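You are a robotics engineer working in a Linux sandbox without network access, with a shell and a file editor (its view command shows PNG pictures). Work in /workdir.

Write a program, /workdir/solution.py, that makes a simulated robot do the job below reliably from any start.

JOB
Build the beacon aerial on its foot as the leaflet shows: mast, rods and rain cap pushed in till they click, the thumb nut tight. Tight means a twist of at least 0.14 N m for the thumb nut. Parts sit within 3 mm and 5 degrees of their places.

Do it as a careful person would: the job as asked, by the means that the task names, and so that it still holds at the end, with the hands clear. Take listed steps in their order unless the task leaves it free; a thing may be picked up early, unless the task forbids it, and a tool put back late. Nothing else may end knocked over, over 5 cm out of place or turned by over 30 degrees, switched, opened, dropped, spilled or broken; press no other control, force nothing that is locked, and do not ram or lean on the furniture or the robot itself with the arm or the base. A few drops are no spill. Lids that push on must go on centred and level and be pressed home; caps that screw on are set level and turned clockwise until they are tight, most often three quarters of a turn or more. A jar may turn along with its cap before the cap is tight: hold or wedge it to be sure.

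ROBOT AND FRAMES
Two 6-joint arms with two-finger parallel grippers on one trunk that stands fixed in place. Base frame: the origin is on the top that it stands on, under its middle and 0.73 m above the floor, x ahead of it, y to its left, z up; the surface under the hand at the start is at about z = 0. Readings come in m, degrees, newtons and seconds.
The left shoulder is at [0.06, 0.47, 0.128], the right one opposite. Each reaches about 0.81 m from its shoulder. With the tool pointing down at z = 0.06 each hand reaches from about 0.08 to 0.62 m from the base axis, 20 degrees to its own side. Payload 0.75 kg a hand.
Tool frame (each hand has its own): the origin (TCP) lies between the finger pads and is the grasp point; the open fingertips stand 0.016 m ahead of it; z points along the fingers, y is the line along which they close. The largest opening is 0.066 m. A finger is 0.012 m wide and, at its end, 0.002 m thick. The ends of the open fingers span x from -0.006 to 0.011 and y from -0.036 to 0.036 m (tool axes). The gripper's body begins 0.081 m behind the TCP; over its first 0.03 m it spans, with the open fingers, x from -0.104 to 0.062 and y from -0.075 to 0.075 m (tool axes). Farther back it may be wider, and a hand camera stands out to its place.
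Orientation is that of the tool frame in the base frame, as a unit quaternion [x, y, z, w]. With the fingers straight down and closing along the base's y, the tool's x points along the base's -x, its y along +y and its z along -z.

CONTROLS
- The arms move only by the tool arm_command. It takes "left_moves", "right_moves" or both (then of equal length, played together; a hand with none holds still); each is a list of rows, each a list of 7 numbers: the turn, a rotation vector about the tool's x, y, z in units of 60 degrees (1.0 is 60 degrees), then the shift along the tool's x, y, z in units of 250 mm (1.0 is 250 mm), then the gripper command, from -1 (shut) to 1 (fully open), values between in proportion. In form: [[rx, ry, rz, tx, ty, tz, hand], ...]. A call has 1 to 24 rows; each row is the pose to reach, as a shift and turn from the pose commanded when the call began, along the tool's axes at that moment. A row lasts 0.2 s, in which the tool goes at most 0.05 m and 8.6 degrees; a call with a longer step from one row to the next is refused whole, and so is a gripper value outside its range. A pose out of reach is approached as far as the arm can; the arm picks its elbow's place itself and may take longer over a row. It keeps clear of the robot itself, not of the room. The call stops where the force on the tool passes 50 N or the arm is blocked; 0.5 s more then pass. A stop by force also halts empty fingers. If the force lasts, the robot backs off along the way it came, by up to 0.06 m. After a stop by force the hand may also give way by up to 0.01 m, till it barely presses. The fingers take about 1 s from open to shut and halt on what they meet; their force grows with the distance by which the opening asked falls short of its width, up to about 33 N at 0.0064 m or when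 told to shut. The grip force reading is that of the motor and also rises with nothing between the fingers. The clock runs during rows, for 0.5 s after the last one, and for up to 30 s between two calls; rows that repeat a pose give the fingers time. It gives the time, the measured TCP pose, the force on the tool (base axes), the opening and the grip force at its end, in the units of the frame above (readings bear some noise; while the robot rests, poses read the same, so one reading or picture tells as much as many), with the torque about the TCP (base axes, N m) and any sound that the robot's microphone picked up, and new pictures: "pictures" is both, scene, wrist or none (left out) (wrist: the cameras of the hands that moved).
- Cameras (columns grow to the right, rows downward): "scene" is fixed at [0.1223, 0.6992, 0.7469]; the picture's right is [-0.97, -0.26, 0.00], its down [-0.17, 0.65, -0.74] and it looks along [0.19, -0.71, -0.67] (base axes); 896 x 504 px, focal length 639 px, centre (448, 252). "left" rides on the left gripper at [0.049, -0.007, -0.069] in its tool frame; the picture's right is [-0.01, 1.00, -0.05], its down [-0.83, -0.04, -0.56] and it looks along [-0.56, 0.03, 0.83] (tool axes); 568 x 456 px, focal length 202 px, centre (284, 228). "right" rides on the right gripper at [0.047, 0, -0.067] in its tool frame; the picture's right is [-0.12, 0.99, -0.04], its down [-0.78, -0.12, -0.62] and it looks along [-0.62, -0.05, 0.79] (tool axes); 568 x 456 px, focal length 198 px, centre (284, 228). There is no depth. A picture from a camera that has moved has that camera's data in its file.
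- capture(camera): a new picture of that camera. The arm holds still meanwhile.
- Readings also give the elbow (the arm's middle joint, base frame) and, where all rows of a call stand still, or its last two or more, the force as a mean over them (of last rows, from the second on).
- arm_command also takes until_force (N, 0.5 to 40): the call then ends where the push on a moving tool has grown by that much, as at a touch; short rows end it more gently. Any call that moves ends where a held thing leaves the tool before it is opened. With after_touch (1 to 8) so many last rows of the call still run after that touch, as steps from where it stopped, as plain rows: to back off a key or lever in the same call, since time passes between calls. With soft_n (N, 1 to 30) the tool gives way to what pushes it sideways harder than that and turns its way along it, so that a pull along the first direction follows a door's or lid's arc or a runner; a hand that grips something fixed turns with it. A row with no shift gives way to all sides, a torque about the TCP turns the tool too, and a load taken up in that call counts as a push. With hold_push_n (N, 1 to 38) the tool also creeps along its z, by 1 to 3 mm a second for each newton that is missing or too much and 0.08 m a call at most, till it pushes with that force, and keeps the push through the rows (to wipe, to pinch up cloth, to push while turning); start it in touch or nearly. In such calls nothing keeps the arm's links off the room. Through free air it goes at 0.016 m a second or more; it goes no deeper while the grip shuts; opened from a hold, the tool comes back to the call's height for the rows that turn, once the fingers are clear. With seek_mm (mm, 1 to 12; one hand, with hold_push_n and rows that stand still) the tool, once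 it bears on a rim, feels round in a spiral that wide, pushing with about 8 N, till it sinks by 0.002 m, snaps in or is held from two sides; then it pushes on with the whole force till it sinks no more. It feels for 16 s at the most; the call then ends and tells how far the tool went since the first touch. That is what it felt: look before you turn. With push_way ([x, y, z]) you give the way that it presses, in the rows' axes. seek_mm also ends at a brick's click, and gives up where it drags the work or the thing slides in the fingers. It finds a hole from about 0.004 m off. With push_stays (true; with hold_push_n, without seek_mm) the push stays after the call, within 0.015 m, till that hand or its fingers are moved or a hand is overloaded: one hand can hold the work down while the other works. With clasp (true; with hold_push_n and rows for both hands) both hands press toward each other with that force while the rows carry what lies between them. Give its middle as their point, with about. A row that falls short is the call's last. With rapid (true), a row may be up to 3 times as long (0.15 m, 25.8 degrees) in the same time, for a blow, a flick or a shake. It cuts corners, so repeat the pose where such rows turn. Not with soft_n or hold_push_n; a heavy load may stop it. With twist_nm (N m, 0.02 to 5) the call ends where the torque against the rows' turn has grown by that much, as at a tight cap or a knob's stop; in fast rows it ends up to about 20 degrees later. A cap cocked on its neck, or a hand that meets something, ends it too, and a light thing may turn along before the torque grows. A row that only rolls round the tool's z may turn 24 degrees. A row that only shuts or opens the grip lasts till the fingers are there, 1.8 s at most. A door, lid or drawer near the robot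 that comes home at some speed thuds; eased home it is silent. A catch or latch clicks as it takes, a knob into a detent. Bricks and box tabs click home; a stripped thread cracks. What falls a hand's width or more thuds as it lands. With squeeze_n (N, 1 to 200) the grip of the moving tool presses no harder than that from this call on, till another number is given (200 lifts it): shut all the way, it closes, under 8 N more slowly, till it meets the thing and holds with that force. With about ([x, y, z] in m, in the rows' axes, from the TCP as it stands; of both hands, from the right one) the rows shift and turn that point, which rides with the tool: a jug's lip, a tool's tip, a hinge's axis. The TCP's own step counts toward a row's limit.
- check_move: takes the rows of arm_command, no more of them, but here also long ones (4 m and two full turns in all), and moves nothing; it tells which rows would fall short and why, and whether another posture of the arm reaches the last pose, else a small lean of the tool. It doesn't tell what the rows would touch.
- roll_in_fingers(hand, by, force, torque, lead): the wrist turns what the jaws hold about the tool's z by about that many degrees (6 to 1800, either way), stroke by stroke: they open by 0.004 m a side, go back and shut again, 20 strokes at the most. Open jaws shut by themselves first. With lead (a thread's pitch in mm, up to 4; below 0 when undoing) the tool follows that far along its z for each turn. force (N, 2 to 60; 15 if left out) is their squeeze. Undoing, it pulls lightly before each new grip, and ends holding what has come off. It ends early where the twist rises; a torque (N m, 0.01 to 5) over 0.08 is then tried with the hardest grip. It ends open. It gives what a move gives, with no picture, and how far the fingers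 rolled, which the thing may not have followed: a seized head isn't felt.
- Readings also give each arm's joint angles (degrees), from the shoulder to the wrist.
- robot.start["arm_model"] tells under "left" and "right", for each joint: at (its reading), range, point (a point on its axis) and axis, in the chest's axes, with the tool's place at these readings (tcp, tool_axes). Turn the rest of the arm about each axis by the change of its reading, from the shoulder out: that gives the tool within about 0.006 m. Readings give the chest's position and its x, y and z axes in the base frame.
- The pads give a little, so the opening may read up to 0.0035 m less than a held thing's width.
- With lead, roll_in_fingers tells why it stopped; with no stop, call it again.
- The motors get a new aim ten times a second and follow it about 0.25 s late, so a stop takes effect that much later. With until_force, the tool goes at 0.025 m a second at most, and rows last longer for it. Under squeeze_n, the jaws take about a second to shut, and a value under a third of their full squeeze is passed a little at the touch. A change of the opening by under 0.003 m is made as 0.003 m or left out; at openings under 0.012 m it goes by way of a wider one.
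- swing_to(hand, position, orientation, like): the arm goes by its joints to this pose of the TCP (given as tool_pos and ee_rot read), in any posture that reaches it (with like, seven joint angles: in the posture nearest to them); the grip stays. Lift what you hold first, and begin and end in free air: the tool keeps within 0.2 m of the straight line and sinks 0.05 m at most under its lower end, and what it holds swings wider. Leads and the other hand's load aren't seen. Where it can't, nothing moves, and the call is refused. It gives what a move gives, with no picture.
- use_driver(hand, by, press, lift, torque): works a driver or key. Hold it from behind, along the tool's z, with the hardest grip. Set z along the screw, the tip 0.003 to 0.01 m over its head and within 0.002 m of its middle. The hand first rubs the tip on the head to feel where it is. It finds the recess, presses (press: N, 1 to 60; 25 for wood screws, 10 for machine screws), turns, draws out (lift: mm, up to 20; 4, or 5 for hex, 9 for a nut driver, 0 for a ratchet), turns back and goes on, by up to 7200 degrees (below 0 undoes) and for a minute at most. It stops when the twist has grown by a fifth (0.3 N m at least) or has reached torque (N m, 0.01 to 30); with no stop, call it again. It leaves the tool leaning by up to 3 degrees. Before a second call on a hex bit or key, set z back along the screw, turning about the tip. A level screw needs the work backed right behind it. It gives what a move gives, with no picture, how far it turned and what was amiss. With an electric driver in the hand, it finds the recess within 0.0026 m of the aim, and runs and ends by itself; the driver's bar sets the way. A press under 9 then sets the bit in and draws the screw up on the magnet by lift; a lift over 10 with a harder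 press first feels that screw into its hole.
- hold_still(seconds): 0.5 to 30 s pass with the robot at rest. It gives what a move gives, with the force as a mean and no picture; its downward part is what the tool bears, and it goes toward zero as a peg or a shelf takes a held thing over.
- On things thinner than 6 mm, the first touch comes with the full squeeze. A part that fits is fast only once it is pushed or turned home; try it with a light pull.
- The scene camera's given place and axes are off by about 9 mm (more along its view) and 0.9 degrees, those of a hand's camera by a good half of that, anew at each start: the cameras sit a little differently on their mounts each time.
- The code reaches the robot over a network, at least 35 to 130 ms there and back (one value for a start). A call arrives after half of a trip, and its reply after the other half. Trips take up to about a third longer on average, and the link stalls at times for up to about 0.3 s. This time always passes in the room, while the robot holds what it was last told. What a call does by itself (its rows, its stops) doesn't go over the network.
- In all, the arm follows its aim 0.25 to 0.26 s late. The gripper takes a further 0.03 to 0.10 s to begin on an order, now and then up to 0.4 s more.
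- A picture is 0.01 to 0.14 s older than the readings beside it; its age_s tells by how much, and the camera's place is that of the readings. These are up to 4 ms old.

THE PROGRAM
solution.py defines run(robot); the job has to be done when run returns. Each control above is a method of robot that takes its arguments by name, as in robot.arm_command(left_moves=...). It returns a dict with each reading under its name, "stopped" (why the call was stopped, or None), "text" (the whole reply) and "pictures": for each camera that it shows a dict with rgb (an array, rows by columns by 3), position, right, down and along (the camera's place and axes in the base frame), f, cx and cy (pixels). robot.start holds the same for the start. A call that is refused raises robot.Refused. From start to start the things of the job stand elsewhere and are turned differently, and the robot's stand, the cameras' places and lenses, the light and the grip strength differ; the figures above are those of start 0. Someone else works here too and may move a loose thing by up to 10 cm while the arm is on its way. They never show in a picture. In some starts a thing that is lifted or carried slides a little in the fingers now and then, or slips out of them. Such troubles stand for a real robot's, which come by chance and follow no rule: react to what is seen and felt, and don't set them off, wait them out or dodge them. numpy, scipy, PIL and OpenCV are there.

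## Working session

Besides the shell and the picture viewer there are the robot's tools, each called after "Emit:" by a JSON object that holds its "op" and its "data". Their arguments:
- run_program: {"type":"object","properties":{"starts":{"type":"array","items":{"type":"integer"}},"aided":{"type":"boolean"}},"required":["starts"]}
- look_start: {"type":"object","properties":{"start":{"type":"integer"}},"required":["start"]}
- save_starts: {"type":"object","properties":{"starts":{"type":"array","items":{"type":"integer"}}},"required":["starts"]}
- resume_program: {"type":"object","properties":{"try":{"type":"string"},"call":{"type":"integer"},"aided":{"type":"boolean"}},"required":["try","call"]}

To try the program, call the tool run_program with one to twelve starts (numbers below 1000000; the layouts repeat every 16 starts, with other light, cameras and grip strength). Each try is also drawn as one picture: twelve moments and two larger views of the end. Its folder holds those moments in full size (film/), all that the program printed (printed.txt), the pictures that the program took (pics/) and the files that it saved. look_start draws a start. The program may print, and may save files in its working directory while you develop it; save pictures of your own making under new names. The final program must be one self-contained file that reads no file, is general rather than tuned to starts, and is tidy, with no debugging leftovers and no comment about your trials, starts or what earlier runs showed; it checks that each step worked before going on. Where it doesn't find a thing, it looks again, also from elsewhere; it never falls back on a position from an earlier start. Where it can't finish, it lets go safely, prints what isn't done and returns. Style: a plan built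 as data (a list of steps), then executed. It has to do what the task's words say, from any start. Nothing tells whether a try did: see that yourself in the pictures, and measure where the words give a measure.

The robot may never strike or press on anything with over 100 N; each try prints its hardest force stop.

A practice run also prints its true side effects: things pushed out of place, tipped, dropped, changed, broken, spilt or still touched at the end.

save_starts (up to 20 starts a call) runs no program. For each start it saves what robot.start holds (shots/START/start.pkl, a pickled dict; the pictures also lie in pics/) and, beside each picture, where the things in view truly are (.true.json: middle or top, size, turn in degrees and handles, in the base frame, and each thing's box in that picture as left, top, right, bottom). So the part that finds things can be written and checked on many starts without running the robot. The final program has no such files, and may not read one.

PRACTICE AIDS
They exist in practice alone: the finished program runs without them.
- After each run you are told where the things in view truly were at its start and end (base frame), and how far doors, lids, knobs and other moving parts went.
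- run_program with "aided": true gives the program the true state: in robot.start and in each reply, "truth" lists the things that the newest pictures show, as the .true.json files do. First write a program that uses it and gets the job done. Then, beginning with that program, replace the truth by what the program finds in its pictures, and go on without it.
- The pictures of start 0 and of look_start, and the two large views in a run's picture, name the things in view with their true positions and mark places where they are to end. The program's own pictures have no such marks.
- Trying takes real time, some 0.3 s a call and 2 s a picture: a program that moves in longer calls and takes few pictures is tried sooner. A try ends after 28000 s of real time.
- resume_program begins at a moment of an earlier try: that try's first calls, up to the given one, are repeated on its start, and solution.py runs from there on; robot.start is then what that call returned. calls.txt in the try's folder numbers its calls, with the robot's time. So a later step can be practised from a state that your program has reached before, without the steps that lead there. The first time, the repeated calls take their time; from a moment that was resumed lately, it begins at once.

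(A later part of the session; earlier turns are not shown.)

Emit:
{"op": "run_program", "data": {"starts": [18,5,22,24,41,10], "aided": true}}

```text
start 18: the program ran to its end; ended at 1447 s after 840 calls; force stops 0; side effects: none; picture: runs/030_start18/film.png
truly, at the start (base frame, m): reflector hub middle [0.102, 0.291, 0.004], turned 155.0 degrees; feed hub middle [0.508, 0.064, 0.007], turned -81.0 degrees; aerial mast middle [0.399, -0.071, 0.07], turned 122.0 degrees; reflector rod middle [0.406, 0.305, 0.015], turned -127.0 degrees; reflector rod middle [0.382, 0.274, 0.015], turned -127.0 degrees; reflector rod middle [0.358, 0.242, 0.015], turned -127.0 degrees; reflector rod middle [0.334, 0.211, 0.015], turned -127.0 degrees; dipole rod middle [0.308, -0.313, 0.015], turned -81.0 degrees; dipole rod middle [0.314, -0.352, 0.015], turned -81.0 degrees; dipole rod middle [0.321, -0.391, 0.015], turned -81.0 degrees; dipole rod middle [0.327, -0.43, 0.015], turned -81.0 degrees; thumb nut middle [0.095, 0.188, -0.001], turned 33.0 degrees; rain cap middle [0.27, 0.1, 0.006], turned -47.0 degrees; mast block middle [0.399, -0.071, 0.002], turned -49.0 degrees; reflector rod rack middle [0.379, 0.251, 0.003], turned -127.0 degrees; leaflet middle [0.655, 0.022, 0.124], turned -92.0 degrees
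truly, at the end (base frame, m): reflector hub middle [0.296, -0.025, 0.043], turned -48.0 degrees; feed hub middle [0.296, -0.025, 0.171], turned -45.0 degrees; aerial mast middle [0.296, -0.025, 0.128], turned 132.0 degrees; reflector rod middle [0.229, 0.05, 0.043], turned 42.0 degrees; reflector rod middle [0.371, 0.042, 0.043], turned -48.0 degrees; reflector rod middle [0.221, -0.092, 0.043], turned 132.0 degrees; reflector rod middle [0.363, -0.1, 0.043], turned -138.0 degrees; dipole rod middle [0.129, -0.073, -0.004], turned 120.0 degrees; dipole rod middle [0.314, -0.352, 0.015], turned -81.0 degrees; dipole rod middle [0.321, -0.391, 0.015], turned -81.0 degrees; dipole rod middle [0.327, -0.43, 0.015], turned -81.0 degrees; thumb nut middle [0.296, -0.025, 0.189], turned -11.0 degrees; rain cap middle [0.27, 0.1, 0.006], turned -47.0 degrees; dipole rod rack middle [0.338, -0.368, 0.003], turned -81.0 degrees; reflector rod rack middle [0.379, 0.251, 0.003], turned -127.0 degrees
Trouble: the dipole rod 1 could not be taken up.
Trouble: the dipole rod 1 could not be taken up.
Trouble: the dipole rod 1 could not be taken up.
Trouble: the dipole rod 1 could not be taken up.
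Trouble: the dipole rod 1 could not be taken up.
Trouble: the dipole rod 1 could not be taken up.

start 5: the program ran to its end; ended at 1665 s after 768 calls; force stops 0; side effects: none; picture: runs/030_start5/film.png
truly, at the start (base frame, m): reflector hub middle [0.432, 0.194, 0.009], turned -63.0 degrees; feed hub middle [0.467, -0.227, 0.012], turned -68.0 degrees; aerial mast middle [0.45, -0.044, 0.076], turned -73.0 degrees; reflector rod middle [0.216, 0.399, 0.02], turned -63.0 degrees; reflector rod middle [0.234, 0.363, 0.02], turned -63.0 degrees; reflector rod middle [0.252, 0.328, 0.02], turned -63.0 degrees; reflector rod middle [0.271, 0.293, 0.02], turned -63.0 degrees; dipole rod middle [0.283, -0.228, 0.02], turned -115.0 degrees; dipole rod middle [0.266, -0.263, 0.02], turned -115.0 degrees; dipole rod middle [0.249, -0.299, 0.02], turned -115.0 degrees; dipole rod middle [0.232, -0.335, 0.02], turned -115.0 degrees; thumb nut middle [0.258, 0.159, 0.004], turned -116.0 degrees; rain cap middle [0.273, -0.039, 0.011], turned 28.0 degrees; mast block middle [0.45, -0.044, 0.007], turned -82.0 degrees; reflector rod rack middle [0.253, 0.351, 0.008], turned -63.0 degrees; dipole rod rack middle [0.277, -0.29, 0.008], turned -115.0 degrees
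truly, at the end (base frame, m): reflector hub middle [0.375, 0.04, 0.048], turned 135.0 degrees; feed hub middle [0.467, -0.227, 0.012], turned -68.0 degrees; aerial mast middle [0.129, -0.126, 0.068], turned -91.0 degrees; reflector rod middle [0.216, 0.399, 0.02], turned -63.0 degrees; reflector rod middle [0.234, 0.363, 0.02], turned -63.0 degrees; reflector rod middle [0.252, 0.328, 0.02], turned -63.0 degrees; reflector rod middle [0.228, -0.029, 0.001], turned -120.0 degrees; dipole rod middle [0.283, -0.228, 0.02], turned -115.0 degrees; dipole rod middle [0.266, -0.263, 0.02], turned -115.0 degrees; dipole rod middle [0.249, -0.299, 0.02], turned -115.0 degrees; dipole rod middle [0.232, -0.335, 0.02], turned -115.0 degrees; thumb nut middle [0.125, 0.123, 0.004], turned -131.0 degrees; rain cap middle [0.101, 0.024, 0.011], turned 29.0 degrees; reflector rod rack middle [0.253, 0.351, 0.008], turned -63.0 degrees; dipole rod rack middle [0.277, -0.29, 0.008], turned -115.0 degrees
Trouble: the rain cap has been moved.
Trouble: the reflector rod 1 could not be taken up.
Trouble: the reflector rod 1 could not be taken up.
Trouble: the reflector rod 1 could not be taken up.
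Trouble: the reflector rod 1 could not be taken up.
Trouble: the reflector rod 1 could not be taken up.
Trouble: the reflector rod 1 could not be taken up.

start 22: the program ran to its end; ended at 1527 s after 797 calls; force stops 0; side effects: none; picture: runs/030_start22/film.png
truly, at the start (base frame, m): reflector hub middle [0.36, -0.137, 0.005], turned -26.0 degrees; feed hub middle [0.339, -0.323, 0.008], turned 107.0 degrees; aerial mast middle [0.291, -0.248, 0.07], turned 99.0 degrees; reflector rod middle [0.289, 0.258, 0.015], turned -117.0 degrees; reflector rod middle [0.272, 0.224, 0.015], turned -117.0 degrees; reflector rod middle [0.255, 0.189, 0.015], turned -117.0 degrees; reflector rod middle [0.237, 0.155, 0.015], turned -117.0 degrees; dipole rod middle [0.143, -0.225, 0.015], turned -69.0 degrees; dipole rod middle [0.156, -0.261, 0.015], turned -69.0 degrees; dipole rod middle [0.17, -0.297, 0.015], turned -69.0 degrees; dipole rod middle [0.183, -0.333, 0.015], turned -69.0 degrees; thumb nut middle [0.18, -0.047, 0.0], turned 126.0 degrees; rain cap middle [0.228, 0.036, 0.007], turned 164.0 degrees; reflector rod rack middle [0.273, 0.201, 0.004], turned -117.0 degrees; mast block middle [0.291, -0.248, 0.003], turned -90.0 degrees; dipole rod rack middle [0.182, -0.271, 0.004], turned -69.0 degrees
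truly, at the end (base frame, m): reflector hub middle [0.294, -0.033, 0.043], turned 135.0 degrees; aerial mast middle [0.294, -0.033, 0.126], turned 43.0 degrees; reflector rod middle [0.225, 0.037, 0.043], turned 45.0 degrees; reflector rod middle [0.363, 0.036, 0.043], turned -45.0 degrees; reflector rod middle [0.224, -0.102, 0.043], turned 135.0 degrees; reflector rod middle [0.363, -0.102, 0.043], turned -135.0 degrees; dipole rod middle [0.168, -0.013, -0.003], turned -150.0 degrees; dipole rod middle [0.156, -0.261, 0.015], turned -69.0 degrees; dipole rod middle [0.17, -0.297, 0.015], turned -69.0 degrees; dipole rod middle [0.183, -0.333, 0.015], turned -69.0 degrees; rain cap middle [0.098, 0.149, 0.007], turned 164.0 degrees; dipole rod rack middle [0.182, -0.271, 0.004], turned -69.0 degrees; mast block middle [0.289, -0.249, 0.003], turned -88.0 degrees; reflector rod rack middle [0.273, 0.203, 0.004], turned -118.0 degrees
Trouble: the dipole rod 1 could not be taken up.
Trouble: the dipole rod 1 could not be taken up.
Trouble: the dipole rod 1 could not be taken up.
Trouble: the dipole rod 1 could not be taken up.
Trouble: the dipole rod 1 could not be taken up.
Trouble: the dipole rod 1 could not be taken up.

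start 24: the program ran to its end; ended at 1307 s after 796 calls; force stops 0; side effects: ba high rod2 is still touched; picture: runs/030_start24/film.png
truly, at the start (base frame, m): reflector hub middle [0.191, -0.344, 0.003], turned 147.0 degrees; feed hub middle [0.164, 0.08, 0.006], turned 32.0 degrees; aerial mast middle [0.342, -0.247, 0.068], turned 171.0 degrees; reflector rod middle [0.32, 0.163, 0.014], turned -93.0 degrees; reflector rod middle [0.318, 0.125, 0.014], turned -93.0 degrees; reflector rod middle [0.316, 0.087, 0.014], turned -93.0 degrees; reflector rod middle [0.313, 0.049, 0.014], turned -93.0 degrees; dipole rod middle [0.239, -0.405, 0.014], turned -91.0 degrees; dipole rod middle [0.238, -0.443, 0.014], turned -91.0 degrees; dipole rod middle [0.238, -0.482, 0.014], turned -91.0 degrees; dipole rod middle [0.237, -0.52, 0.014], turned -91.0 degrees; thumb nut middle [0.04, -0.159, -0.002], turned 121.0 degrees; rain cap middle [0.421, -0.003, 0.006], turned 34.0 degrees; dipole rod rack middle [0.27, -0.479, 0.003], turned -87.0 degrees; mast block middle [0.342, -0.247, 0.001], turned -107.0 degrees; leaflet middle [0.613, -0.131, 0.123], turned -86.0 degrees
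truly, at the end (base frame, m): reflector hub middle [0.237, -0.119, 0.042], turned 133.0 degrees; feed hub middle [0.237, -0.119, 0.166], turned 44.0 degrees; aerial mast middle [0.237, -0.119, 0.124], turned -136.0 degrees; reflector rod middle [0.17, -0.048, 0.042], turned 43.0 degrees; reflector rod middle [0.309, -0.052, 0.042], turned -47.0 degrees; reflector rod middle [0.166, -0.186, 0.042], turned 133.0 degrees; reflector rod middle [0.304, -0.19, 0.042], turned -137.0 degrees; dipole rod middle [0.301, -0.058, 0.162], turned -47.0 degrees; dipole rod middle [0.176, -0.055, 0.162], turned 44.0 degrees; dipole rod middle [0.295, -0.517, 0.263], turned -90.0 degrees; dipole rod middle [0.236, -0.521, 0.014], turned -92.0 degrees; thumb nut middle [0.237, -0.119, 0.183], turned 136.0 degrees; rain cap middle [0.421, -0.003, 0.006], turned 34.0 degrees; dipole rod rack middle [0.27, -0.479, 0.003], turned -88.0 degrees; mast block middle [0.342, -0.248, 0.001], turned -105.0 degrees
Trouble: the dipole rod 2 is not in the fingers as it was taken.
Trouble: the dipole rod 3 is not in the fingers as it was taken.
Trouble: there is no room to put the dipole rod 3 down.
Trouble: there is no room to put the dipole rod 3 down.
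Trouble: there is no room to put the dipole rod 3 down.
Trouble: there is no room to put the dipole rod 3 down.
Trouble: there is no room to put the dipole rod 3 down.
Trouble: there is no room to put the dipole rod 3 down.
Trouble: there is no room to put the dipole rod 3 down.
Trouble: there is no room to put the dipole rod 3 down.
Trouble: there is no room to put the dipole rod 3 down.
Trouble: there is no room to put the dipole rod 3 down.
Trouble: there is no room to put the dipole rod 3 down.

start 41: the program ran to its end; ended at 1137 s after 762 calls; force stops 0; side effects: none; picture: runs/030_start41/film.png
truly, at the start (base frame, m): reflector hub middle [0.553, -0.141, 0.012], turned -30.0 degrees; feed hub middle [0.231, -0.1, 0.015], turned 35.0 degrees; aerial mast middle [0.485, -0.315, 0.076], turned -123.0 degrees; reflector rod middle [0.262, 0.182, 0.022], turned -54.0 degrees; reflector rod middle [0.284, 0.152, 0.022], turned -54.0 degrees; reflector rod middle [0.307, 0.121, 0.022], turned -54.0 degrees; reflector rod middle [0.329, 0.09, 0.022], turned -54.0 degrees; dipole rod middle [0.257, -0.309, 0.005], turned -91.0 degrees; dipole rod middle [0.257, -0.351, 0.022], turned -90.0 degrees; dipole rod middle [0.257, -0.389, 0.022], turned -90.0 degrees; dipole rod middle [0.257, -0.427, 0.022], turned -90.0 degrees; thumb nut middle [0.408, -0.035, 0.007], turned 143.0 degrees; rain cap middle [0.5, -0.037, 0.014], turned 24.0 degrees; reflector rod rack middle [0.304, 0.143, 0.011], turned -54.0 degrees; dipole rod rack middle [0.285, -0.394, 0.011], turned -93.0 degrees; mast block middle [0.485, -0.315, 0.01], turned -42.0 degrees
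truly, at the end (base frame, m): reflector hub middle [0.369, -0.126, 0.05], turned 44.0 degrees; feed hub middle [0.369, -0.126, 0.172], turned 44.0 degrees; aerial mast middle [0.369, -0.126, 0.131], turned -46.0 degrees; reflector rod middle [0.302, -0.056, 0.05], turned 44.0 degrees; reflector rod middle [0.439, -0.058, 0.05], turned -46.0 degrees; reflector rod middle [0.3, -0.193, 0.05], turned 134.0 degrees; reflector rod middle [0.437, -0.195, 0.05], turned -136.0 degrees; dipole rod middle [0.432, -0.065, 0.169], turned -46.0 degrees; dipole rod middle [0.309, -0.063, 0.169], turned 44.0 degrees; dipole rod middle [0.43, -0.189, 0.169], turned -136.0 degrees; dipole rod middle [0.307, -0.186, 0.169], turned 134.0 degrees; thumb nut middle [0.369, -0.126, 0.189], turned -125.0 degrees; rain cap middle [0.369, -0.126, 0.197], turned -24.0 degrees; dipole rod rack middle [0.285, -0.393, 0.011], turned -93.0 degrees; mast block middle [0.484, -0.315, 0.01], turned -41.0 degrees

start 10: the program ran to its end; ended at 1320 s after 870 calls; force stops 0; side effects: none; picture: runs/030_start10/film.png
truly, at the start (base frame, m): reflector hub middle [0.381, -0.5, 0.005], turned -111.0 degrees; feed hub middle [0.293, 0.189, 0.007], turned 101.0 degrees; aerial mast middle [0.379, -0.237, 0.07], turned 85.0 degrees; reflector rod middle [0.433, 0.09, 0.015], turned -124.0 degrees; reflector rod middle [0.412, 0.058, 0.015], turned -124.0 degrees; reflector rod middle [0.39, 0.025, 0.015], turned -124.0 degrees; reflector rod middle [0.369, -0.007, 0.015], turned -124.0 degrees; dipole rod middle [0.243, -0.224, 0.015], turned -88.0 degrees; dipole rod middle [0.245, -0.263, 0.015], turned -88.0 degrees; dipole rod middle [0.246, -0.301, 0.015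], turned -88.0 degrees; dipole rod middle [0.248, -0.34, 0.015], turned -88.0 degrees; thumb nut middle [0.493, -0.165, 0.0], turned 165.0 degrees; rain cap middle [0.221, -0.154, 0.007], turned 132.0 degrees; reflector rod rack middle [0.41, 0.035, 0.004], turned -124.0 degrees; dipole rod rack middle [0.267, -0.281, 0.004], turned -88.0 degrees; mast block middle [0.379, -0.237, 0.003], turned -102.0 degrees
truly, at the end (base frame, m): reflector hub middle [0.321, -0.126, 0.043], turned 132.0 degrees; feed hub middle [0.321, -0.125, 0.17], turned 41.0 degrees; aerial mast middle [0.321, -0.125, 0.127], turned 42.0 degrees; reflector rod middle [0.254, -0.052, 0.043], turned 42.0 degrees; reflector rod middle [0.394, -0.059, 0.043], turned -48.0 degrees; reflector rod middle [0.248, -0.193, 0.043], turned 132.0 degrees; reflector rod middle [0.388, -0.199, 0.043], turned -138.0 degrees; dipole rod middle [0.388, -0.066, 0.167], turned -49.0 degrees; dipole rod middle [0.262, -0.058, 0.167], turned 41.0 degrees; dipole rod middle [0.38, -0.192, 0.167], turned -139.0 degrees; dipole rod middle [0.254, -0.185, 0.167], turned 131.0 degrees; rain cap middle [0.321, -0.125, 0.195], turned 111.0 degrees; dipole rod rack middle [0.266, -0.284, 0.004], turned -87.0 degrees; mast block middle [0.377, -0.238, 0.003], turned -100.0 degrees
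```

```bash
cd /workdir && cat lg.sh && N=40 ./lg.sh runs/030_start18 runs/030_start22 runs/030_start5 runs/030_start24 | cut -c1-220
```

```text
#!/bin/bash
# digest: only what is unusual
for d in "$@"; do echo "== $d"; grep -A30 CRASH $d/log.txt | tail -8; grep "ASIDE\|TRY.*False\|TROUBLE\|FAILED\|DONE\|LOCATED\|CLOSER\|PRESS\|STROKE\|TEXT\|route\| NO " $d/log.txt | grep -v "\['heard: snap'\]\|torque grew\|TRY \(reflector hub\|feed hub\|thumb nut\).* gap -\?[0-7]\.[0-9] \|spare -[0-9]$" | sed 's/; the commanded pose is now the measured one//' | cut -c1-150 | head -${N:-40}; done
== runs/030_start18
[26 46s] ASIDE []
[262 402s] TRY reflector rod 4 (0, 0) gap 9.2 False
[377 549s] TRY feed hub (0, 0) gap 18.9 False
[475 677s] TRY thumb nut (0, 0) gap 16.9 False
[500 704s] STROKE right -136 136 -1.1228545731654243
[623 952s] LOCATED dipole rod 1 [202.5 -33.6   3.9] 1.19 1
[629 966s] LOCATED dipole rod 1 [202.5 -34.2   5.1] 1.14 1
[635 980s] LOCATED dipole rod 1 [202.5 -34.1   4.1] 1.07 1
[641 994s] LOCATED dipole rod 1 [202.4 -34.1   5.3] 1.11 1
[647 1008s] LOCATED dipole rod 1 [202.6 -34.2   4.2] 1.18 1
[647 1008s] TROUBLE the dipole rod 1 could not be taken up
[655 1025s] LOCATED dipole rod 1 [202.8 -34.2   3.7] 1.13 1
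[661 1039s] LOCATED dipole rod 1 [202.5 -34.2   5.1] 1.06 1
[667 1053s] LOCATED dipole rod 1 [202.4 -34.1   5.6] 1.15 1
[673 1067s] LOCATED dipole rod 1 [202.6 -34.2   4.6] 1.13 1
[679 1081s] LOCATED dipole rod 1 [202.4 -34.3   5.2] 1.02 1
[685 1095s] LOCATED dipole rod 1 [202.4 -34.3   4. ] 1.11 1
[685 1095s] TROUBLE the dipole rod 1 could not be taken up
[693 1112s] LOCATED dipole rod 1 [202.3 -33.8   3.8] 1.08 1
[699 1125s] LOCATED dipole rod 1 [202.6 -34.1   4.6] 1.02 1
[705 1139s] LOCATED dipole rod 1 [202.4 -34.1   4.6] 1.02 1
[711 1153s] LOCATED dipole rod 1 [202.7 -34.3   4.3] 1.13 1
[717 1167s] LOCATED dipole rod 1 [202.3 -33.9   4.5] 0.94 1
[723 1181s] LOCATED dipole rod 1 [202.6 -33.9   3.9] 1.03 1
[723 1181s] TROUBLE the dipole rod 1 could not be taken up
[731 1197s] LOCATED dipole rod 1 [202.6 -34.5   4.7] 1.06 1
[737 1211s] LOCATED dipole rod 1 [202.2 -34.1   5.7] 1.05 1
[743 1225s] LOCATED dipole rod 1 [202.7 -34.1   4.9] 1.07 1
[749 1239s] LOCATED dipole rod 1 [202.4 -34.2   4.1] 1.14 1
[755 1253s] LOCATED dipole rod 1 [202.6 -34.    4.8] 1.13 1
[761 1267s] LOCATED dipole rod 1 [202.7 -34.2   3.9] 1.16 1
[761 1267s] TROUBLE the dipole rod 1 could not be taken up
[769 1283s] LOCATED dipole rod 1 [202.5 -34.1   4.8] 1.06 1
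[775 1297s] LOCATED dipole rod 1 [202.3 -34.    4.3] 1.13 1
[781 1310s] LOCATED dipole rod 1 [202.6 -34.    3.2] 0.97 1
[787 1325s] LOCATED dipole rod 1 [202.4 -34.3   5.3] 1.04 1
[793 1339s] LOCATED dipole rod 1 [202.4 -34.1   5.5] 1.05 1
[799 1353s] LOCATED dipole rod 1 [202.4 -34.    4.8] 1.05 1
[799 1353s] TROUBLE the dipole rod 1 could not be taken up
[807 1369s] LOCATED dipole rod 1 [202.4 -34.1   5.8] 1.13 1
== runs/030_start22
[32 69s] LOCATED mast [ 291.1 -248.4    9.5] 1.48 1
[39 92s] LOCATED reflector rod 4 [161.6 193.4  18.1] 0.81 1
[46 115s] LOCATED dipole rod 3 [  75.2 -251.8   21.5] 1.53 1
[52 128s] LOCATED dipole rod 4 [ 116.5 -359.    22.4] 1.33 1
[52 128s] ASIDE ['rain cap']
[203 368s] TEXT ['heard: snap', 'stopped in row 5 (left hand): the arm was blocked']
[377 615s] TRY feed hub (0, 0) gap 20.8 False
[449 710s] STROKE right -256 16 -0.9045150056461723
[580 1008s] LOCATED dipole rod 1 [132.2  51.4   4.8] 1.02 1
[586 1022s] LOCATED dipole rod 1 [132.3  51.6   3.4] 0.92 1
[592 1037s] LOCATED dipole rod 1 [132.4  51.6   3.5] 1.04 1
[598 1052s] LOCATED dipole rod 1 [132.1  51.5   4.7] 0.93 1
[604 1067s] LOCATED dipole rod 1 [132.1  51.8   3.9] 0.99 1
[604 1067s] TROUBLE the dipole rod 1 could not be taken up
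[612 1084s] LOCATED dipole rod 1 [132.   51.6   7.1] 0.84 1
[618 1099s] LOCATED dipole rod 1 [132.4  51.8   3.7] 0.95 1
[624 1114s] LOCATED dipole rod 1 [132.1  51.9   5.9] 0.83 1
[630 1128s] LOCATED dipole rod 1 [132.4  51.8   5. ] 0.88 1
[636 1143s] LOCATED dipole rod 1 [132.2  51.9   5. ] 0.92 1
[642 1158s] LOCATED dipole rod 1 [132.3  51.6   4.1] 0.88 1
[642 1158s] TROUBLE the dipole rod 1 could not be taken up
[650 1175s] LOCATED dipole rod 1 [132.5  51.3   4.7] 0.81 1
[656 1190s] LOCATED dipole rod 1 [132.3  51.7   3.7] 1.00 1
[662 1204s] LOCATED dipole rod 1 [131.8  52.2   6. ] 0.92 1
[668 1219s] LOCATED dipole rod 1 [132.2  51.8   4.3] 0.96 1
[674 1234s] LOCATED dipole rod 1 [132.2  51.9   4.7] 0.95 1
[680 1248s] LOCATED dipole rod 1 [132.3  51.8   3.6] 0.92 1
[680 1248s] TROUBLE the dipole rod 1 could not be taken up
[688 1265s] LOCATED dipole rod 1 [132.3  51.9   3.1] 0.87 1
[694 1280s] LOCATED dipole rod 1 [132.3  51.6   4.1] 1.02 1
[700 1294s] LOCATED dipole rod 1 [132.7  51.8   4.1] 0.92 1
[706 1309s] LOCATED dipole rod 1 [131.2  52.6   7.6] 0.86 1
[712 1324s] LOCATED dipole rod 1 [132.4  51.5   3.2] 0.94 1
[718 1338s] LOCATED dipole rod 1 [132.6  52.1   3.5] 0.91 1
[718 1338s] TROUBLE the dipole rod 1 could not be taken up
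[726 1355s] LOCATED dipole rod 1 [132.2  51.5   5. ] 0.87 1
[732 1370s] LOCATED dipole rod 1 [132.8  51.7   3.6] 0.97 1
[738 1385s] LOCATED dipole rod 1 [132.4  51.7   3.6] 1.01 1
[744 1399s] LOCATED dipole rod 1 [132.3  51.6   5.1] 0.97 1
[750 1414s] LOCATED dipole rod 1 [132.6  51.5   4.7] 0.92 1
== runs/030_start5
[33 79s] LOCATED reflector rod 1 [175.3 287.8  20.5] 1.02 1
[39 94s] LOCATED reflector rod 2 [194.8 251.1  20.1] 0.83 1
[45 108s] LOCATED reflector rod 3 [140.4 358.   22.6] 0.67 1
[51 121s] LOCATED reflector rod 4 [158.2 320.9  19.5] 0.84 1
[51 121s] ASIDE ['mast', 'thumb nut', 'rain cap']
[107 238s]   track rain cap NO 0.00/0 [0. 0. 0.] [0. 0. 0.] s 0.981
[113 249s] LOCATED rain cap [207.5 -85.8  -0.2] 0.86 1
[113 249s] TROUBLE the rain cap has been moved
[226 418s] LOCATED reflector rod 1 [150.1  13.5   5.1] 0.31 1
[241 452s] LOCATED reflector rod 1 [149.4  15.4   6.8] 0.41 2
[259 494s] LOCATED reflector rod 1 [149.2  14.9   4.3] 0.40 2
[277 536s] LOCATED reflector rod 1 [149.5  15.1   4.2] 0.56 2
[295 577s] LOCATED reflector rod 1 [149.4  14.6   6. ] 0.41 2
[295 577s] TROUBLE the reflector rod 1 could not be taken up
[315 622s] LOCATED reflector rod 1 [150.1  14.3   3.7] 0.36 2
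[333 664s] LOCATED reflector rod 1 [149.2  15.2   7.9] 0.35 2
[351 706s] LOCATED reflector rod 1 [149.2  15.3   6.2] 0.48 2
[360 728s] LOCATED reflector rod 1 [149.7  13.8   4.3] 0.27 1
[375 762s] LOCATED reflector rod 1 [149.4  14.5   4.1] 0.46 2
[393 804s] LOCATED reflector rod 1 [149.5  15.    4.1] 0.53 2
[393 804s] TROUBLE the reflector rod 1 could not be taken up
[413 848s] LOCATED reflector rod 1 [149.2  14.9   4. ] 0.48 2
[431 890s] LOCATED reflector rod 1 [149.6  14.8   2.6] 0.54 2
[449 931s] LOCATED reflector rod 1 [149.3  14.6   7.3] 0.38 2
[458 953s] LOCATED reflector rod 1 [149.6  14.1   5.7] 0.26 1
[473 987s] LOCATED reflector rod 1 [149.1  15.2   4.4] 0.50 2
[482 1009s] LOCATED reflector rod 1 [150.3  13.5   5.9] 0.26 1
[482 1009s] TROUBLE the reflector rod 1 could not be taken up
[499 1045s] LOCATED reflector rod 1 [149.6  14.3   3.4] 0.45 2
[517 1087s] LOCATED reflector rod 1 [149.1  14.8   5. ] 0.60 2
[535 1128s] LOCATED reflector rod 1 [149.7  14.6   3.9] 0.53 2
[553 1170s] LOCATED reflector rod 1 [150.1  13.8   4.9] 0.56 2
[571 1212s] LOCATED reflector rod 1 [150.   13.6   5.6] 0.42 2
[589 1253s] LOCATED reflector rod 1 [149.8  14.7   4.1] 0.43 2
[589 1253s] TROUBLE the reflector rod 1 could not be taken up
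[609 1298s] LOCATED reflector rod 1 [149.1  15.    4.5] 0.49 2
[627 1340s] LOCATED reflector rod 1 [149.8  14.7   4.4] 0.53 2
[645 1382s] LOCATED reflector rod 1 [149.6  14.5   3.8] 0.47 2
[663 1423s] LOCATED reflector rod 1 [148.9  14.3   5.3] 0.56 2
[681 1465s] LOCATED reflector rod 1 [149.4  15.1   3.6] 0.53 2
== runs/030_start24
[32 79s] LOCATED dipole rod 1 [ 163.2 -442.1   16.7] 1.11 1
[38 92s] LOCATED dipole rod 2 [ 160.7 -519.1   16.3] 0.99 1
[44 104s] LOCATED dipole rod 3 [ 164.5 -404.5   16.3] 0.96 1
[50 117s] LOCATED dipole rod 4 [ 161.7 -481.6   17.3] 0.94 1
[56 138s] LOCATED thumb nut [  44.2 -158.6  -10.7] 1.64 1
[56 138s] ASIDE ['mast']
[269 431s] TEXT ['heard: snap', 'stopped in row 5 (left hand): the arm was blocked']
[307 485s] TRY reflector rod 4 (0, 0) gap 10.6 False
[486 715s] STROKE right -256 32 -0.591372230629454
[632 998s] TRY dipole rod 1 (0, 0) gap 9.8 False
[647 1014s] TRY dipole rod 1 (0, 0) gap 10.6 False
[662 1030s] TRY dipole rod 1 (0, 0) gap 10.7 False
[703 1083s]   track dipole rod 2 NO 0.43/60 [ 0.5 -0.3  0. ] [-0.2 -0.5 -0. ] s 0.956
[703 1083s] TROUBLE the dipole rod 2 is not in the fingers as it was taken
[773 1193s]   track dipole rod 3 NO 0.43/62 [ 4.8  1.7 -0.4] [ 5.6 -0.3  0. ] s 0.956
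[773 1193s] TROUBLE the dipole rod 3 is not in the fingers as it was taken
[775 1196s] TROUBLE there is no room to put the dipole rod 3 down
[777 1206s] TROUBLE there is no room to put the dipole rod 3 down
[779 1216s] TROUBLE there is no room to put the dipole rod 3 down
[781 1226s] TROUBLE there is no room to put the dipole rod 3 down
[783 1237s] TROUBLE there is no room to put the dipole rod 3 down
[783 1237s] FAILED 10
[785 1247s] TROUBLE there is no room to put the dipole rod 3 down
[787 1257s] TROUBLE there is no room to put the dipole rod 3 down
[789 1267s] TROUBLE there is no room to put the dipole rod 3 down
[791 1277s] TROUBLE there is no room to put the dipole rod 3 down
[793 1287s] TROUBLE there is no room to put the dipole rod 3 down
[795 1297s] TROUBLE there is no room to put the dipole rod 3 down
```

```bash
cd /workdir && wc -l src/*.py && cat src/handle.py src/grasps.py
```

```text
  117 src/arm.py
  134 src/belief.py
  292 src/build.py
  135 src/fit.py
   49 src/geo.py
  195 src/grasps.py
  150 src/handle.py
   70 src/parts.py
   46 src/paths.py
  161 src/rig.py
   68 src/room.py
  138 src/shape.py
  154 src/view.py
 1709 total


SURVEY = ((0.42, 0.42, 0), (0.4, 0.22, 0), (0.33, 0.04, 0), (0.18, 0.1, -10), (0.15, 0.25, -75), (0.2, 0.36, 0))
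SLIDES = (3, 9)


class Handler(Rig):
    """Finds, takes and puts down loose things."""

    def __init__(self, robot):
        super().__init__(robot)
        self.hold = None

    def views_from(self, spots, lowest):
        """Looks down from over each (arm, x, y, heading), from as low as there is room."""
        views = []
        for arm, x, y, heading in spots:
            tools = [arm.raised(pose((x, y, 0), turn(Z * rad(heading)) @ DOWN), z) for z in np.arange(lowest, 0.3, 0.025)]
            free = (self.room.clearance(arm, tools, OPEN)[0] > 0.02) & [arm.ease(arm.solve(tool)) > 0 for tool in tools]
            if free.any():
                arm.opening = OPEN
                self.travel(arm, tools[free.argmax()])
                views.append(self.look(arm))
        return views

    def survey(self):
        return self.views_from([(arm, x, y * arm.sign, heading * arm.sign)
                                for arm, (x, y, heading) in product(self.arms, SURVEY)], 0.24)

    def close_ups(self, name, place):
        """Three views of a place. The hand stays high unless it is known where the tall mast is."""
        arm, ahead = self.arms[int(place[1] < 0)], -0.08 if name == "mast" else 0.02
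        spots = [(arm, *(place + apply(spun(rad(heading)), ahead * X))[:2], heading) for heading in (-45, 0, 45)]
        return self.views_from(spots, 0.14 if "mast" in self.belief.things and name != "mast" else 0.2)

    def locate(self, name, near, views=()):
        """Finds a thing. While in doubt, it looks closer at the best lead or near a place, then all over the table."""
        views, visited = list(views), []
        for attempt in range(7):
            groups = find(kind_of(name), views, self.room.things([name]))
            if groups and support(groups[0]) > (0.25 if attempt else 0.45):
                note("LOCATED" if attempt else "  found", name, groups[0][0].place[:3, 3] * 1e3, "%.2f" % support(groups[0]), attempt)  # dev
                return self.belief.adopt(name, groups[0])
            leads = [apply(group[0].place, 0.05 * Z) for group in groups if support(group) > 0] + [near]
            leads = [lead for lead in leads if all(norm((lead - place)[:2]) > 0.03 for place in visited)]
            if attempt == 2:
                views += self.survey()
            elif leads and attempt < 6:
                visited.append(leads[0])
                views += self.close_ups(name, leads[0])
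        raise Trouble(f"the {name} is nowhere to be seen")

    def approach(self, names, hold, shifts, place, leaps=()):
        """Brings the open fingers to a hold at place(), looking for things on the way. Tells whether any is there."""
        arm = hold.arm

        def tool(shift):
            return pose(shift) @ place() @ hold.spin @ hold.grasp.tool

        arm.opening = OPEN
        self.travel(arm, tool(shifts[-1]))
        for shift, within, tries, slack in ((shifts[1], 0.003, 3, 3), (shifts[0], 0.002, 3, 1), (0 * Z, 0.001, 6, 1)):
            view = self.look(arm)
            if not any([self.track(view, name, slack, leaps) for name in names]):
                return False
            arm.opening = hold.grasp.opening
            self.glide(arm, tool(shift), within, tries)
        return True

    def pick(self, name, hold):
        """Takes a thing up. Tells whether it lay where it was thought to."""
        arm, belief, shifts = hold.arm, self.belief, lying_berth(name, None).shifts
        if not self.approach([name], hold, shifts, lambda: belief[name], SLIDES):
            return False
        self.set_fingers(arm, 0)
        note("grip", name, "%.1f of %.1f" % (arm.width * 1e3, hold.grasp.width * 1e3))  # dev
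        if not hold.grasp.fits(arm.width):
            self.set_fingers(arm, hold.grasp.opening)
            return False
        arm.holds, self.hold = name, hold
        belief.put(name, inverse(belief.tool(arm)) @ belief[name] @ hold.spin, spread(2, 3))
        lifted = pose(shifts[-1] + 0.005 * Z) @ belief.tool(arm)
        self.steer(arm, lifted)
        self.sight_load(self.look(arm))
        return True

    def sight_load(self, view):
        """Sees how the thing lies in the fingers now."""
        arm = view.arm
        if not (self.hold.grasp.fits(arm.width) and self.track(view, arm.holds, leaps=SLIDES)):
            raise Trouble(f"the {arm.holds} is not in the fingers as it was taken")

    def let_go(self, rise):
        arm = self.hold.arm
        self.belief.put(arm.holds, self.belief.tool(arm) @ self.belief[arm.holds], spread(1.5, 2))
        arm.holds = None
        self.withdraw(self.hold, rise)

    def withdraw(self, hold, rise):
        self.set_fingers(hold.arm, hold.grasp.opening)
        self.steer(hold.arm, pose(rise * Z) @ self.belief.tool(hold.arm))

    def put_down(self, hold, spot):
        arm, name, belief = hold.arm, hold.arm.holds, self.belief
        rise = lying_berth(name, spot).shifts[-1][2]

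        def tool(gap):
            return pose(gap * Z) @ spot @ hold.spin @ inverse(belief[name])

        self.travel(arm, tool(0.04))
        belief.loosen(name, spread(1, 1))
        self.track(self.look(arm), name, leaps=SLIDES)
        self.glide(arm, tool(0.007), 0.002)
        self.push(arm, tool, 0.003, 2)
        self.let_go(rise)
        if not is_rod(name):
            belief.stand(name, belief[name], 0, 2)

    def relay(self, name, carry):
        """Takes a thing to the carry's spot, or only up if it has none. Tells whether the thing was found."""
        note("PLAN", name, carry.take.arm.side, "%.1f" % carry.merit, None if carry.spot is None else carry.spot[:3, 3] * 1e3)  # dev
        if not self.pick(name, carry.take):
            self.locate(name, self.belief[name][:3, 3])
            return False
        if carry.spot is not None:
            self.put_down(carry.give, carry.spot)
        return True

    def fetch(self, name, berth):
        """Takes a thing up so that it can be brought to a berth, and returns the hold that it will have there."""
        choosy = True
        for _ in range(6):
            carry = plan_carry(self.room, name, berth, choosy)
            if not carry:
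                self.locate(name, self.belief[name][:3, 3])
            elif self.relay(name, carry):
                if carry.spot is None:
                    return carry.give
                choosy = False
        raise Trouble(f"the {name} could not be taken up")

    def put_away(self):
        """Puts what is held on the nearest free spot."""
        arm, name = self.hold.arm, self.hold.arm.holds
        grasp = Grasp(inverse(self.belief[name]), self.hold.grasp.width, 0)
        for spot in free_spots(self.room, name, arm.read[:3, 3], AERIAL_ROOM):
            hold = best_hold(self.room, arm, name, grasp, lying_berth(name, spot))
            if hold:
                return self.put_down(hold, spot)
        raise Trouble(f"there is no room to put the {name} down")


@dataclass(eq=False)
class Grasp:
    """The tool's pose in a thing's frame, the thing's width there, and how well that suits the work."""

    tool: np.ndarray
    width: float
    merit: float

    @property
    def opening(self):
        return min(self.width + 0.019, OPEN)

    def fits(self, width):
        return -0.005 < width - self.width < 0.003


MIDDLE = np.array([0.3, 0, 0])
AERIAL_ROOM = 0.26
GRIP_HEIGHTS = {"reflector hub": 13, "feed hub": 13, "mast": 80, "thumb nut": 10, "rain cap": 13}


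def grasps_across(along, width):
    """Grasps of a lying rod from above."""
    return [Grasp(pose(along * Z, turn(Y * rad(90 + lean))) @ spun(rad(flip)) @ pose((-0.003, 0, -depth / 1000)),
                  width, -abs(lean - 15) / 40 - flip / 300 - (depth - 8) / 25)
            for flip, lean, depth in product((0, 180), (-10, 2, 15, 28), (8, 12.5))]


def grasps_on_end(height, width, merits):
    """Grasps of a standing thing, leaning so that the camera is low and sees under it."""
    return [Grasp(pose(height * Z, DOWN @ turn(-Y * rad(lean))) @ pose((-0.0035, 0, -0.015)), width, merit)
            for lean, merit in merits.items()]


def grasps(name, mm):
    """The grasps by which a thing is carried."""
    width = 2 * max(half for _, half, _, _ in SOLIDS[kind_of(name)]) * mm
    if is_rod(name):
        return grasps_across(31 * mm, width)
    merits = {0: 0, 5: -0.3, 10: -0.7, 15: -1.2} if name == "thumb nut" else {0: -0.9, 15: -0.4, 30: 0, 42: -0.1}
    return grasps_on_end(GRIP_HEIGHTS[name] * mm, width, merits)


def bearings(name, mm):
    """The grasps in which the fingers bear on a shoulder of the thing, so that they cannot slide."""
    if is_rod(name):
        return grasps_across(47 * mm, 8 * mm)
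    height, width = {"mast": (101, 14), "rain cap": (32, 0)}.get(name, (13, 50))
    return grasps_on_end(height * mm, width * mm, {0: 0, 8: -0.2, 16: -0.6, 28: -1.2})


@dataclass
class Berth:
    """A pose of a thing, and the shifts from it by which the hand comes and goes."""

    place: np.ndarray
    shifts: list


@dataclass
class Hold:
    """How an arm holds a thing at a berth."""

    arm: Arm
    grasp: Grasp
    spin: np.ndarray
    roll: float
    merit: float

    def merit_with(self, other):
        return self.merit + other.merit - 0.06 * abs(self.roll - other.roll)


def lying_berth(name, place):
    rise = 0.1 if name == "mast" else 0.055
    return Berth(place, [0.008 * Z, rise / 2 * Z, rise * Z])


def best_hold(room, arm, name, grasp, berth):
    """The best turn of the hand about the thing's axis; nothing if none will do."""
    options = []
    for angle in range(0, 360, 15 if is_round(name) else 90):
        tool = berth.place @ spun(rad(angle)) @ grasp.tool
        if tool[2, 2] < -0.55:
            tools = [tool] + [pose(shift) @ tool for shift in berth.shifts]
            postures = [arm.solve(each) for each in tools]
            ease = min(map(arm.ease, postures))
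            merit = grasp.merit - 1.2 * np.exp(-ease / 8) - 2 * tool[2, 1] ** 2 - 0.1 * abs(postures[0][3])
            if ease > 0:
                options.append((merit, angle, postures[0][5], tools))
    best = None
    for merit, angle, roll, tools in sorted(options, key=lambda option: -option[0]):
        if best and merit < best.merit:
            break
        overhead = [arm.raised(tools[-1], height) for height in np.arange(tools[-1][2, 3] + 0.03, 0.2, 0.03)]
        gaps, heights = room.clearance(arm, tools + overhead, grasp.opening, but=[name])
        merit -= 2 * np.exp(-gaps.min() / 0.004) + 2 * arm.balks_near(tools + overhead)
        if gaps.min() > 0.002 and heights.min() > 0.001 and not (best and merit < best.merit):
            best = Hold(arm, grasp, spun(rad(angle)), roll, merit)
    return best


def holds(room, name, berth, choices=None):
    """The holds that will do at a berth, best first, by the grasps for carrying unless others are given."""
    choices = product(room.arms, choices or grasps(name, room.belief.mm))
    found = (best_hold(room, arm, name, grasp, berth) for arm, grasp in choices)
    return sorted(filter(None, found), key=lambda hold: -hold.merit)


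def free_spots(room, name, near, apart):
    """Poses on the bare table, nearest to a point first, no nearer to the foot than apart."""
    shape, foot = room.belief.shape(name), room.belief["foot"][:3, 3]
    rest = pose(axes=turn(Y * rad(91))) @ pose((-0.0066, 0, -0.031)) if is_rod(name) else np.eye(4)
    bodies = room.bodies([name]) + room.racks
    centres = np.array(list(product(np.arange(0.075, 0.5, 0.025), np.arange(-0.45, 0.46, 0.025), [0])))
    centres = centres[(distances(bodies, centres) > (0.095 if name == "mast" else 0.045)) & (norm(centres - foot) > apart)]
    for centre in centres[np.argsort(norm(centres - near))]:
        for heading in range(0, 360 if is_rod(name) else 1 if is_round(name) else 90, 30):
            place = pose(centre) @ spun(rad(heading)) @ rest
            points = lift_path(shape, place)
            if points[:, 0].min() > 0.02 and distances(bodies, points, 0.03).min() > 0.022:
                yield place


@dataclass
class Carry:
    """The holds with which a thing is taken and given, and the spot on the table where it is left, if any."""

    merit: float
    take: Hold
    give: Hold
    spot: np.ndarray = None


def relays(room, name, takes, gives, spots):
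    """Ways to put a thing on one of the spots, so that it can be taken from there with the grasp of one of gives."""
    def leg(ends, spot):
        pairs = ((end, best_hold(room, end.arm, name, end.grasp, lying_berth(name, spot))) for end in ends[:3])
        return next((Carry(end.merit_with(here), end, here) for end, here in pairs if here), None)

    for spot in spots:
        if all(any(norm((spot[:3, 3] - end.arm.shoulder)[:2]) < 0.7 for end in ends[:3]) for ends in (takes, gives)):
            first = leg(takes, spot)
            second = first and leg(gives, spot)
            if second:
                yield Carry(0.5 * first.merit + second.merit - 0.5, first.take, first.give, spot)


def both_ends(room, name, berth):
    choices = grasps(name, room.belief.mm)
    return [holds(room, name, end, choices) for end in (lying_berth(name, room.belief[name]), berth)]


def plan_carry(room, name, berth, choosy):
    """The best way to take a thing to a berth, or to a spot on the table where it changes hands."""
    takes, gives = both_ends(room, name, berth)
    options = [Carry(take.merit_with(give), take, give) for take, give in product(takes, gives)
               if take.arm is give.arm and take.grasp is give.grasp]
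    if takes and gives and not any(option.merit > 2 * gives[0].merit - 0.8 or not choosy for option in options):
        options += islice(relays(room, name, takes, gives, free_spots(room, name, (0.2, 0, 0), 0)), 20)
    return max(options, key=lambda option: option.merit, default=None)


def plan_aside(room, name, berth):
    """The best way to put a thing clear of the aerial, if possible where it can go straight to its berth later."""
    takes, gives = both_ends(room, name, berth)
    for ends in (gives, takes):
        spots = free_spots(room, name, room.belief[name][:3, 3], AERIAL_ROOM)
        options = list(islice(relays(room, name, takes, ends, spots), 12))
        if options:
            return max(options, key=lambda option: option.merit)
    return None


def sweep_angles(start, end):
    return np.linspace(start, end, int(abs(end - start) / 8) + 2)[1:]


def plan_stroke(room, name, berth):
    """The hold that turns a nut farthest, and the clockwise degrees from it at which a stroke begins and ends."""
    def end(hold, sign):
        angle, before = 0, hold.roll
        while True:
            tool = berth.place @ hold.spin @ spun(-rad(angle + 8 * sign)) @ hold.grasp.tool
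            angles = hold.arm.solve(tool)
            if hold.arm.ease(angles) < 0 or abs(angles[5]) > rad(148) or abs(angles[5] - before) > 1:
                return angle
            if room.clearance(hold.arm, [tool], hold.grasp.opening, but=[name])[0] < 0.001:
                return angle
            angle, before = angle + 8 * sign, angles[5]

    strokes = [(hold, end(hold, -1), end(hold, 1)) for hold in holds(room, name, berth)]
    return max(strokes, key=lambda stroke: stroke[2] - stroke[1] + 60 * stroke[0].merit)
```

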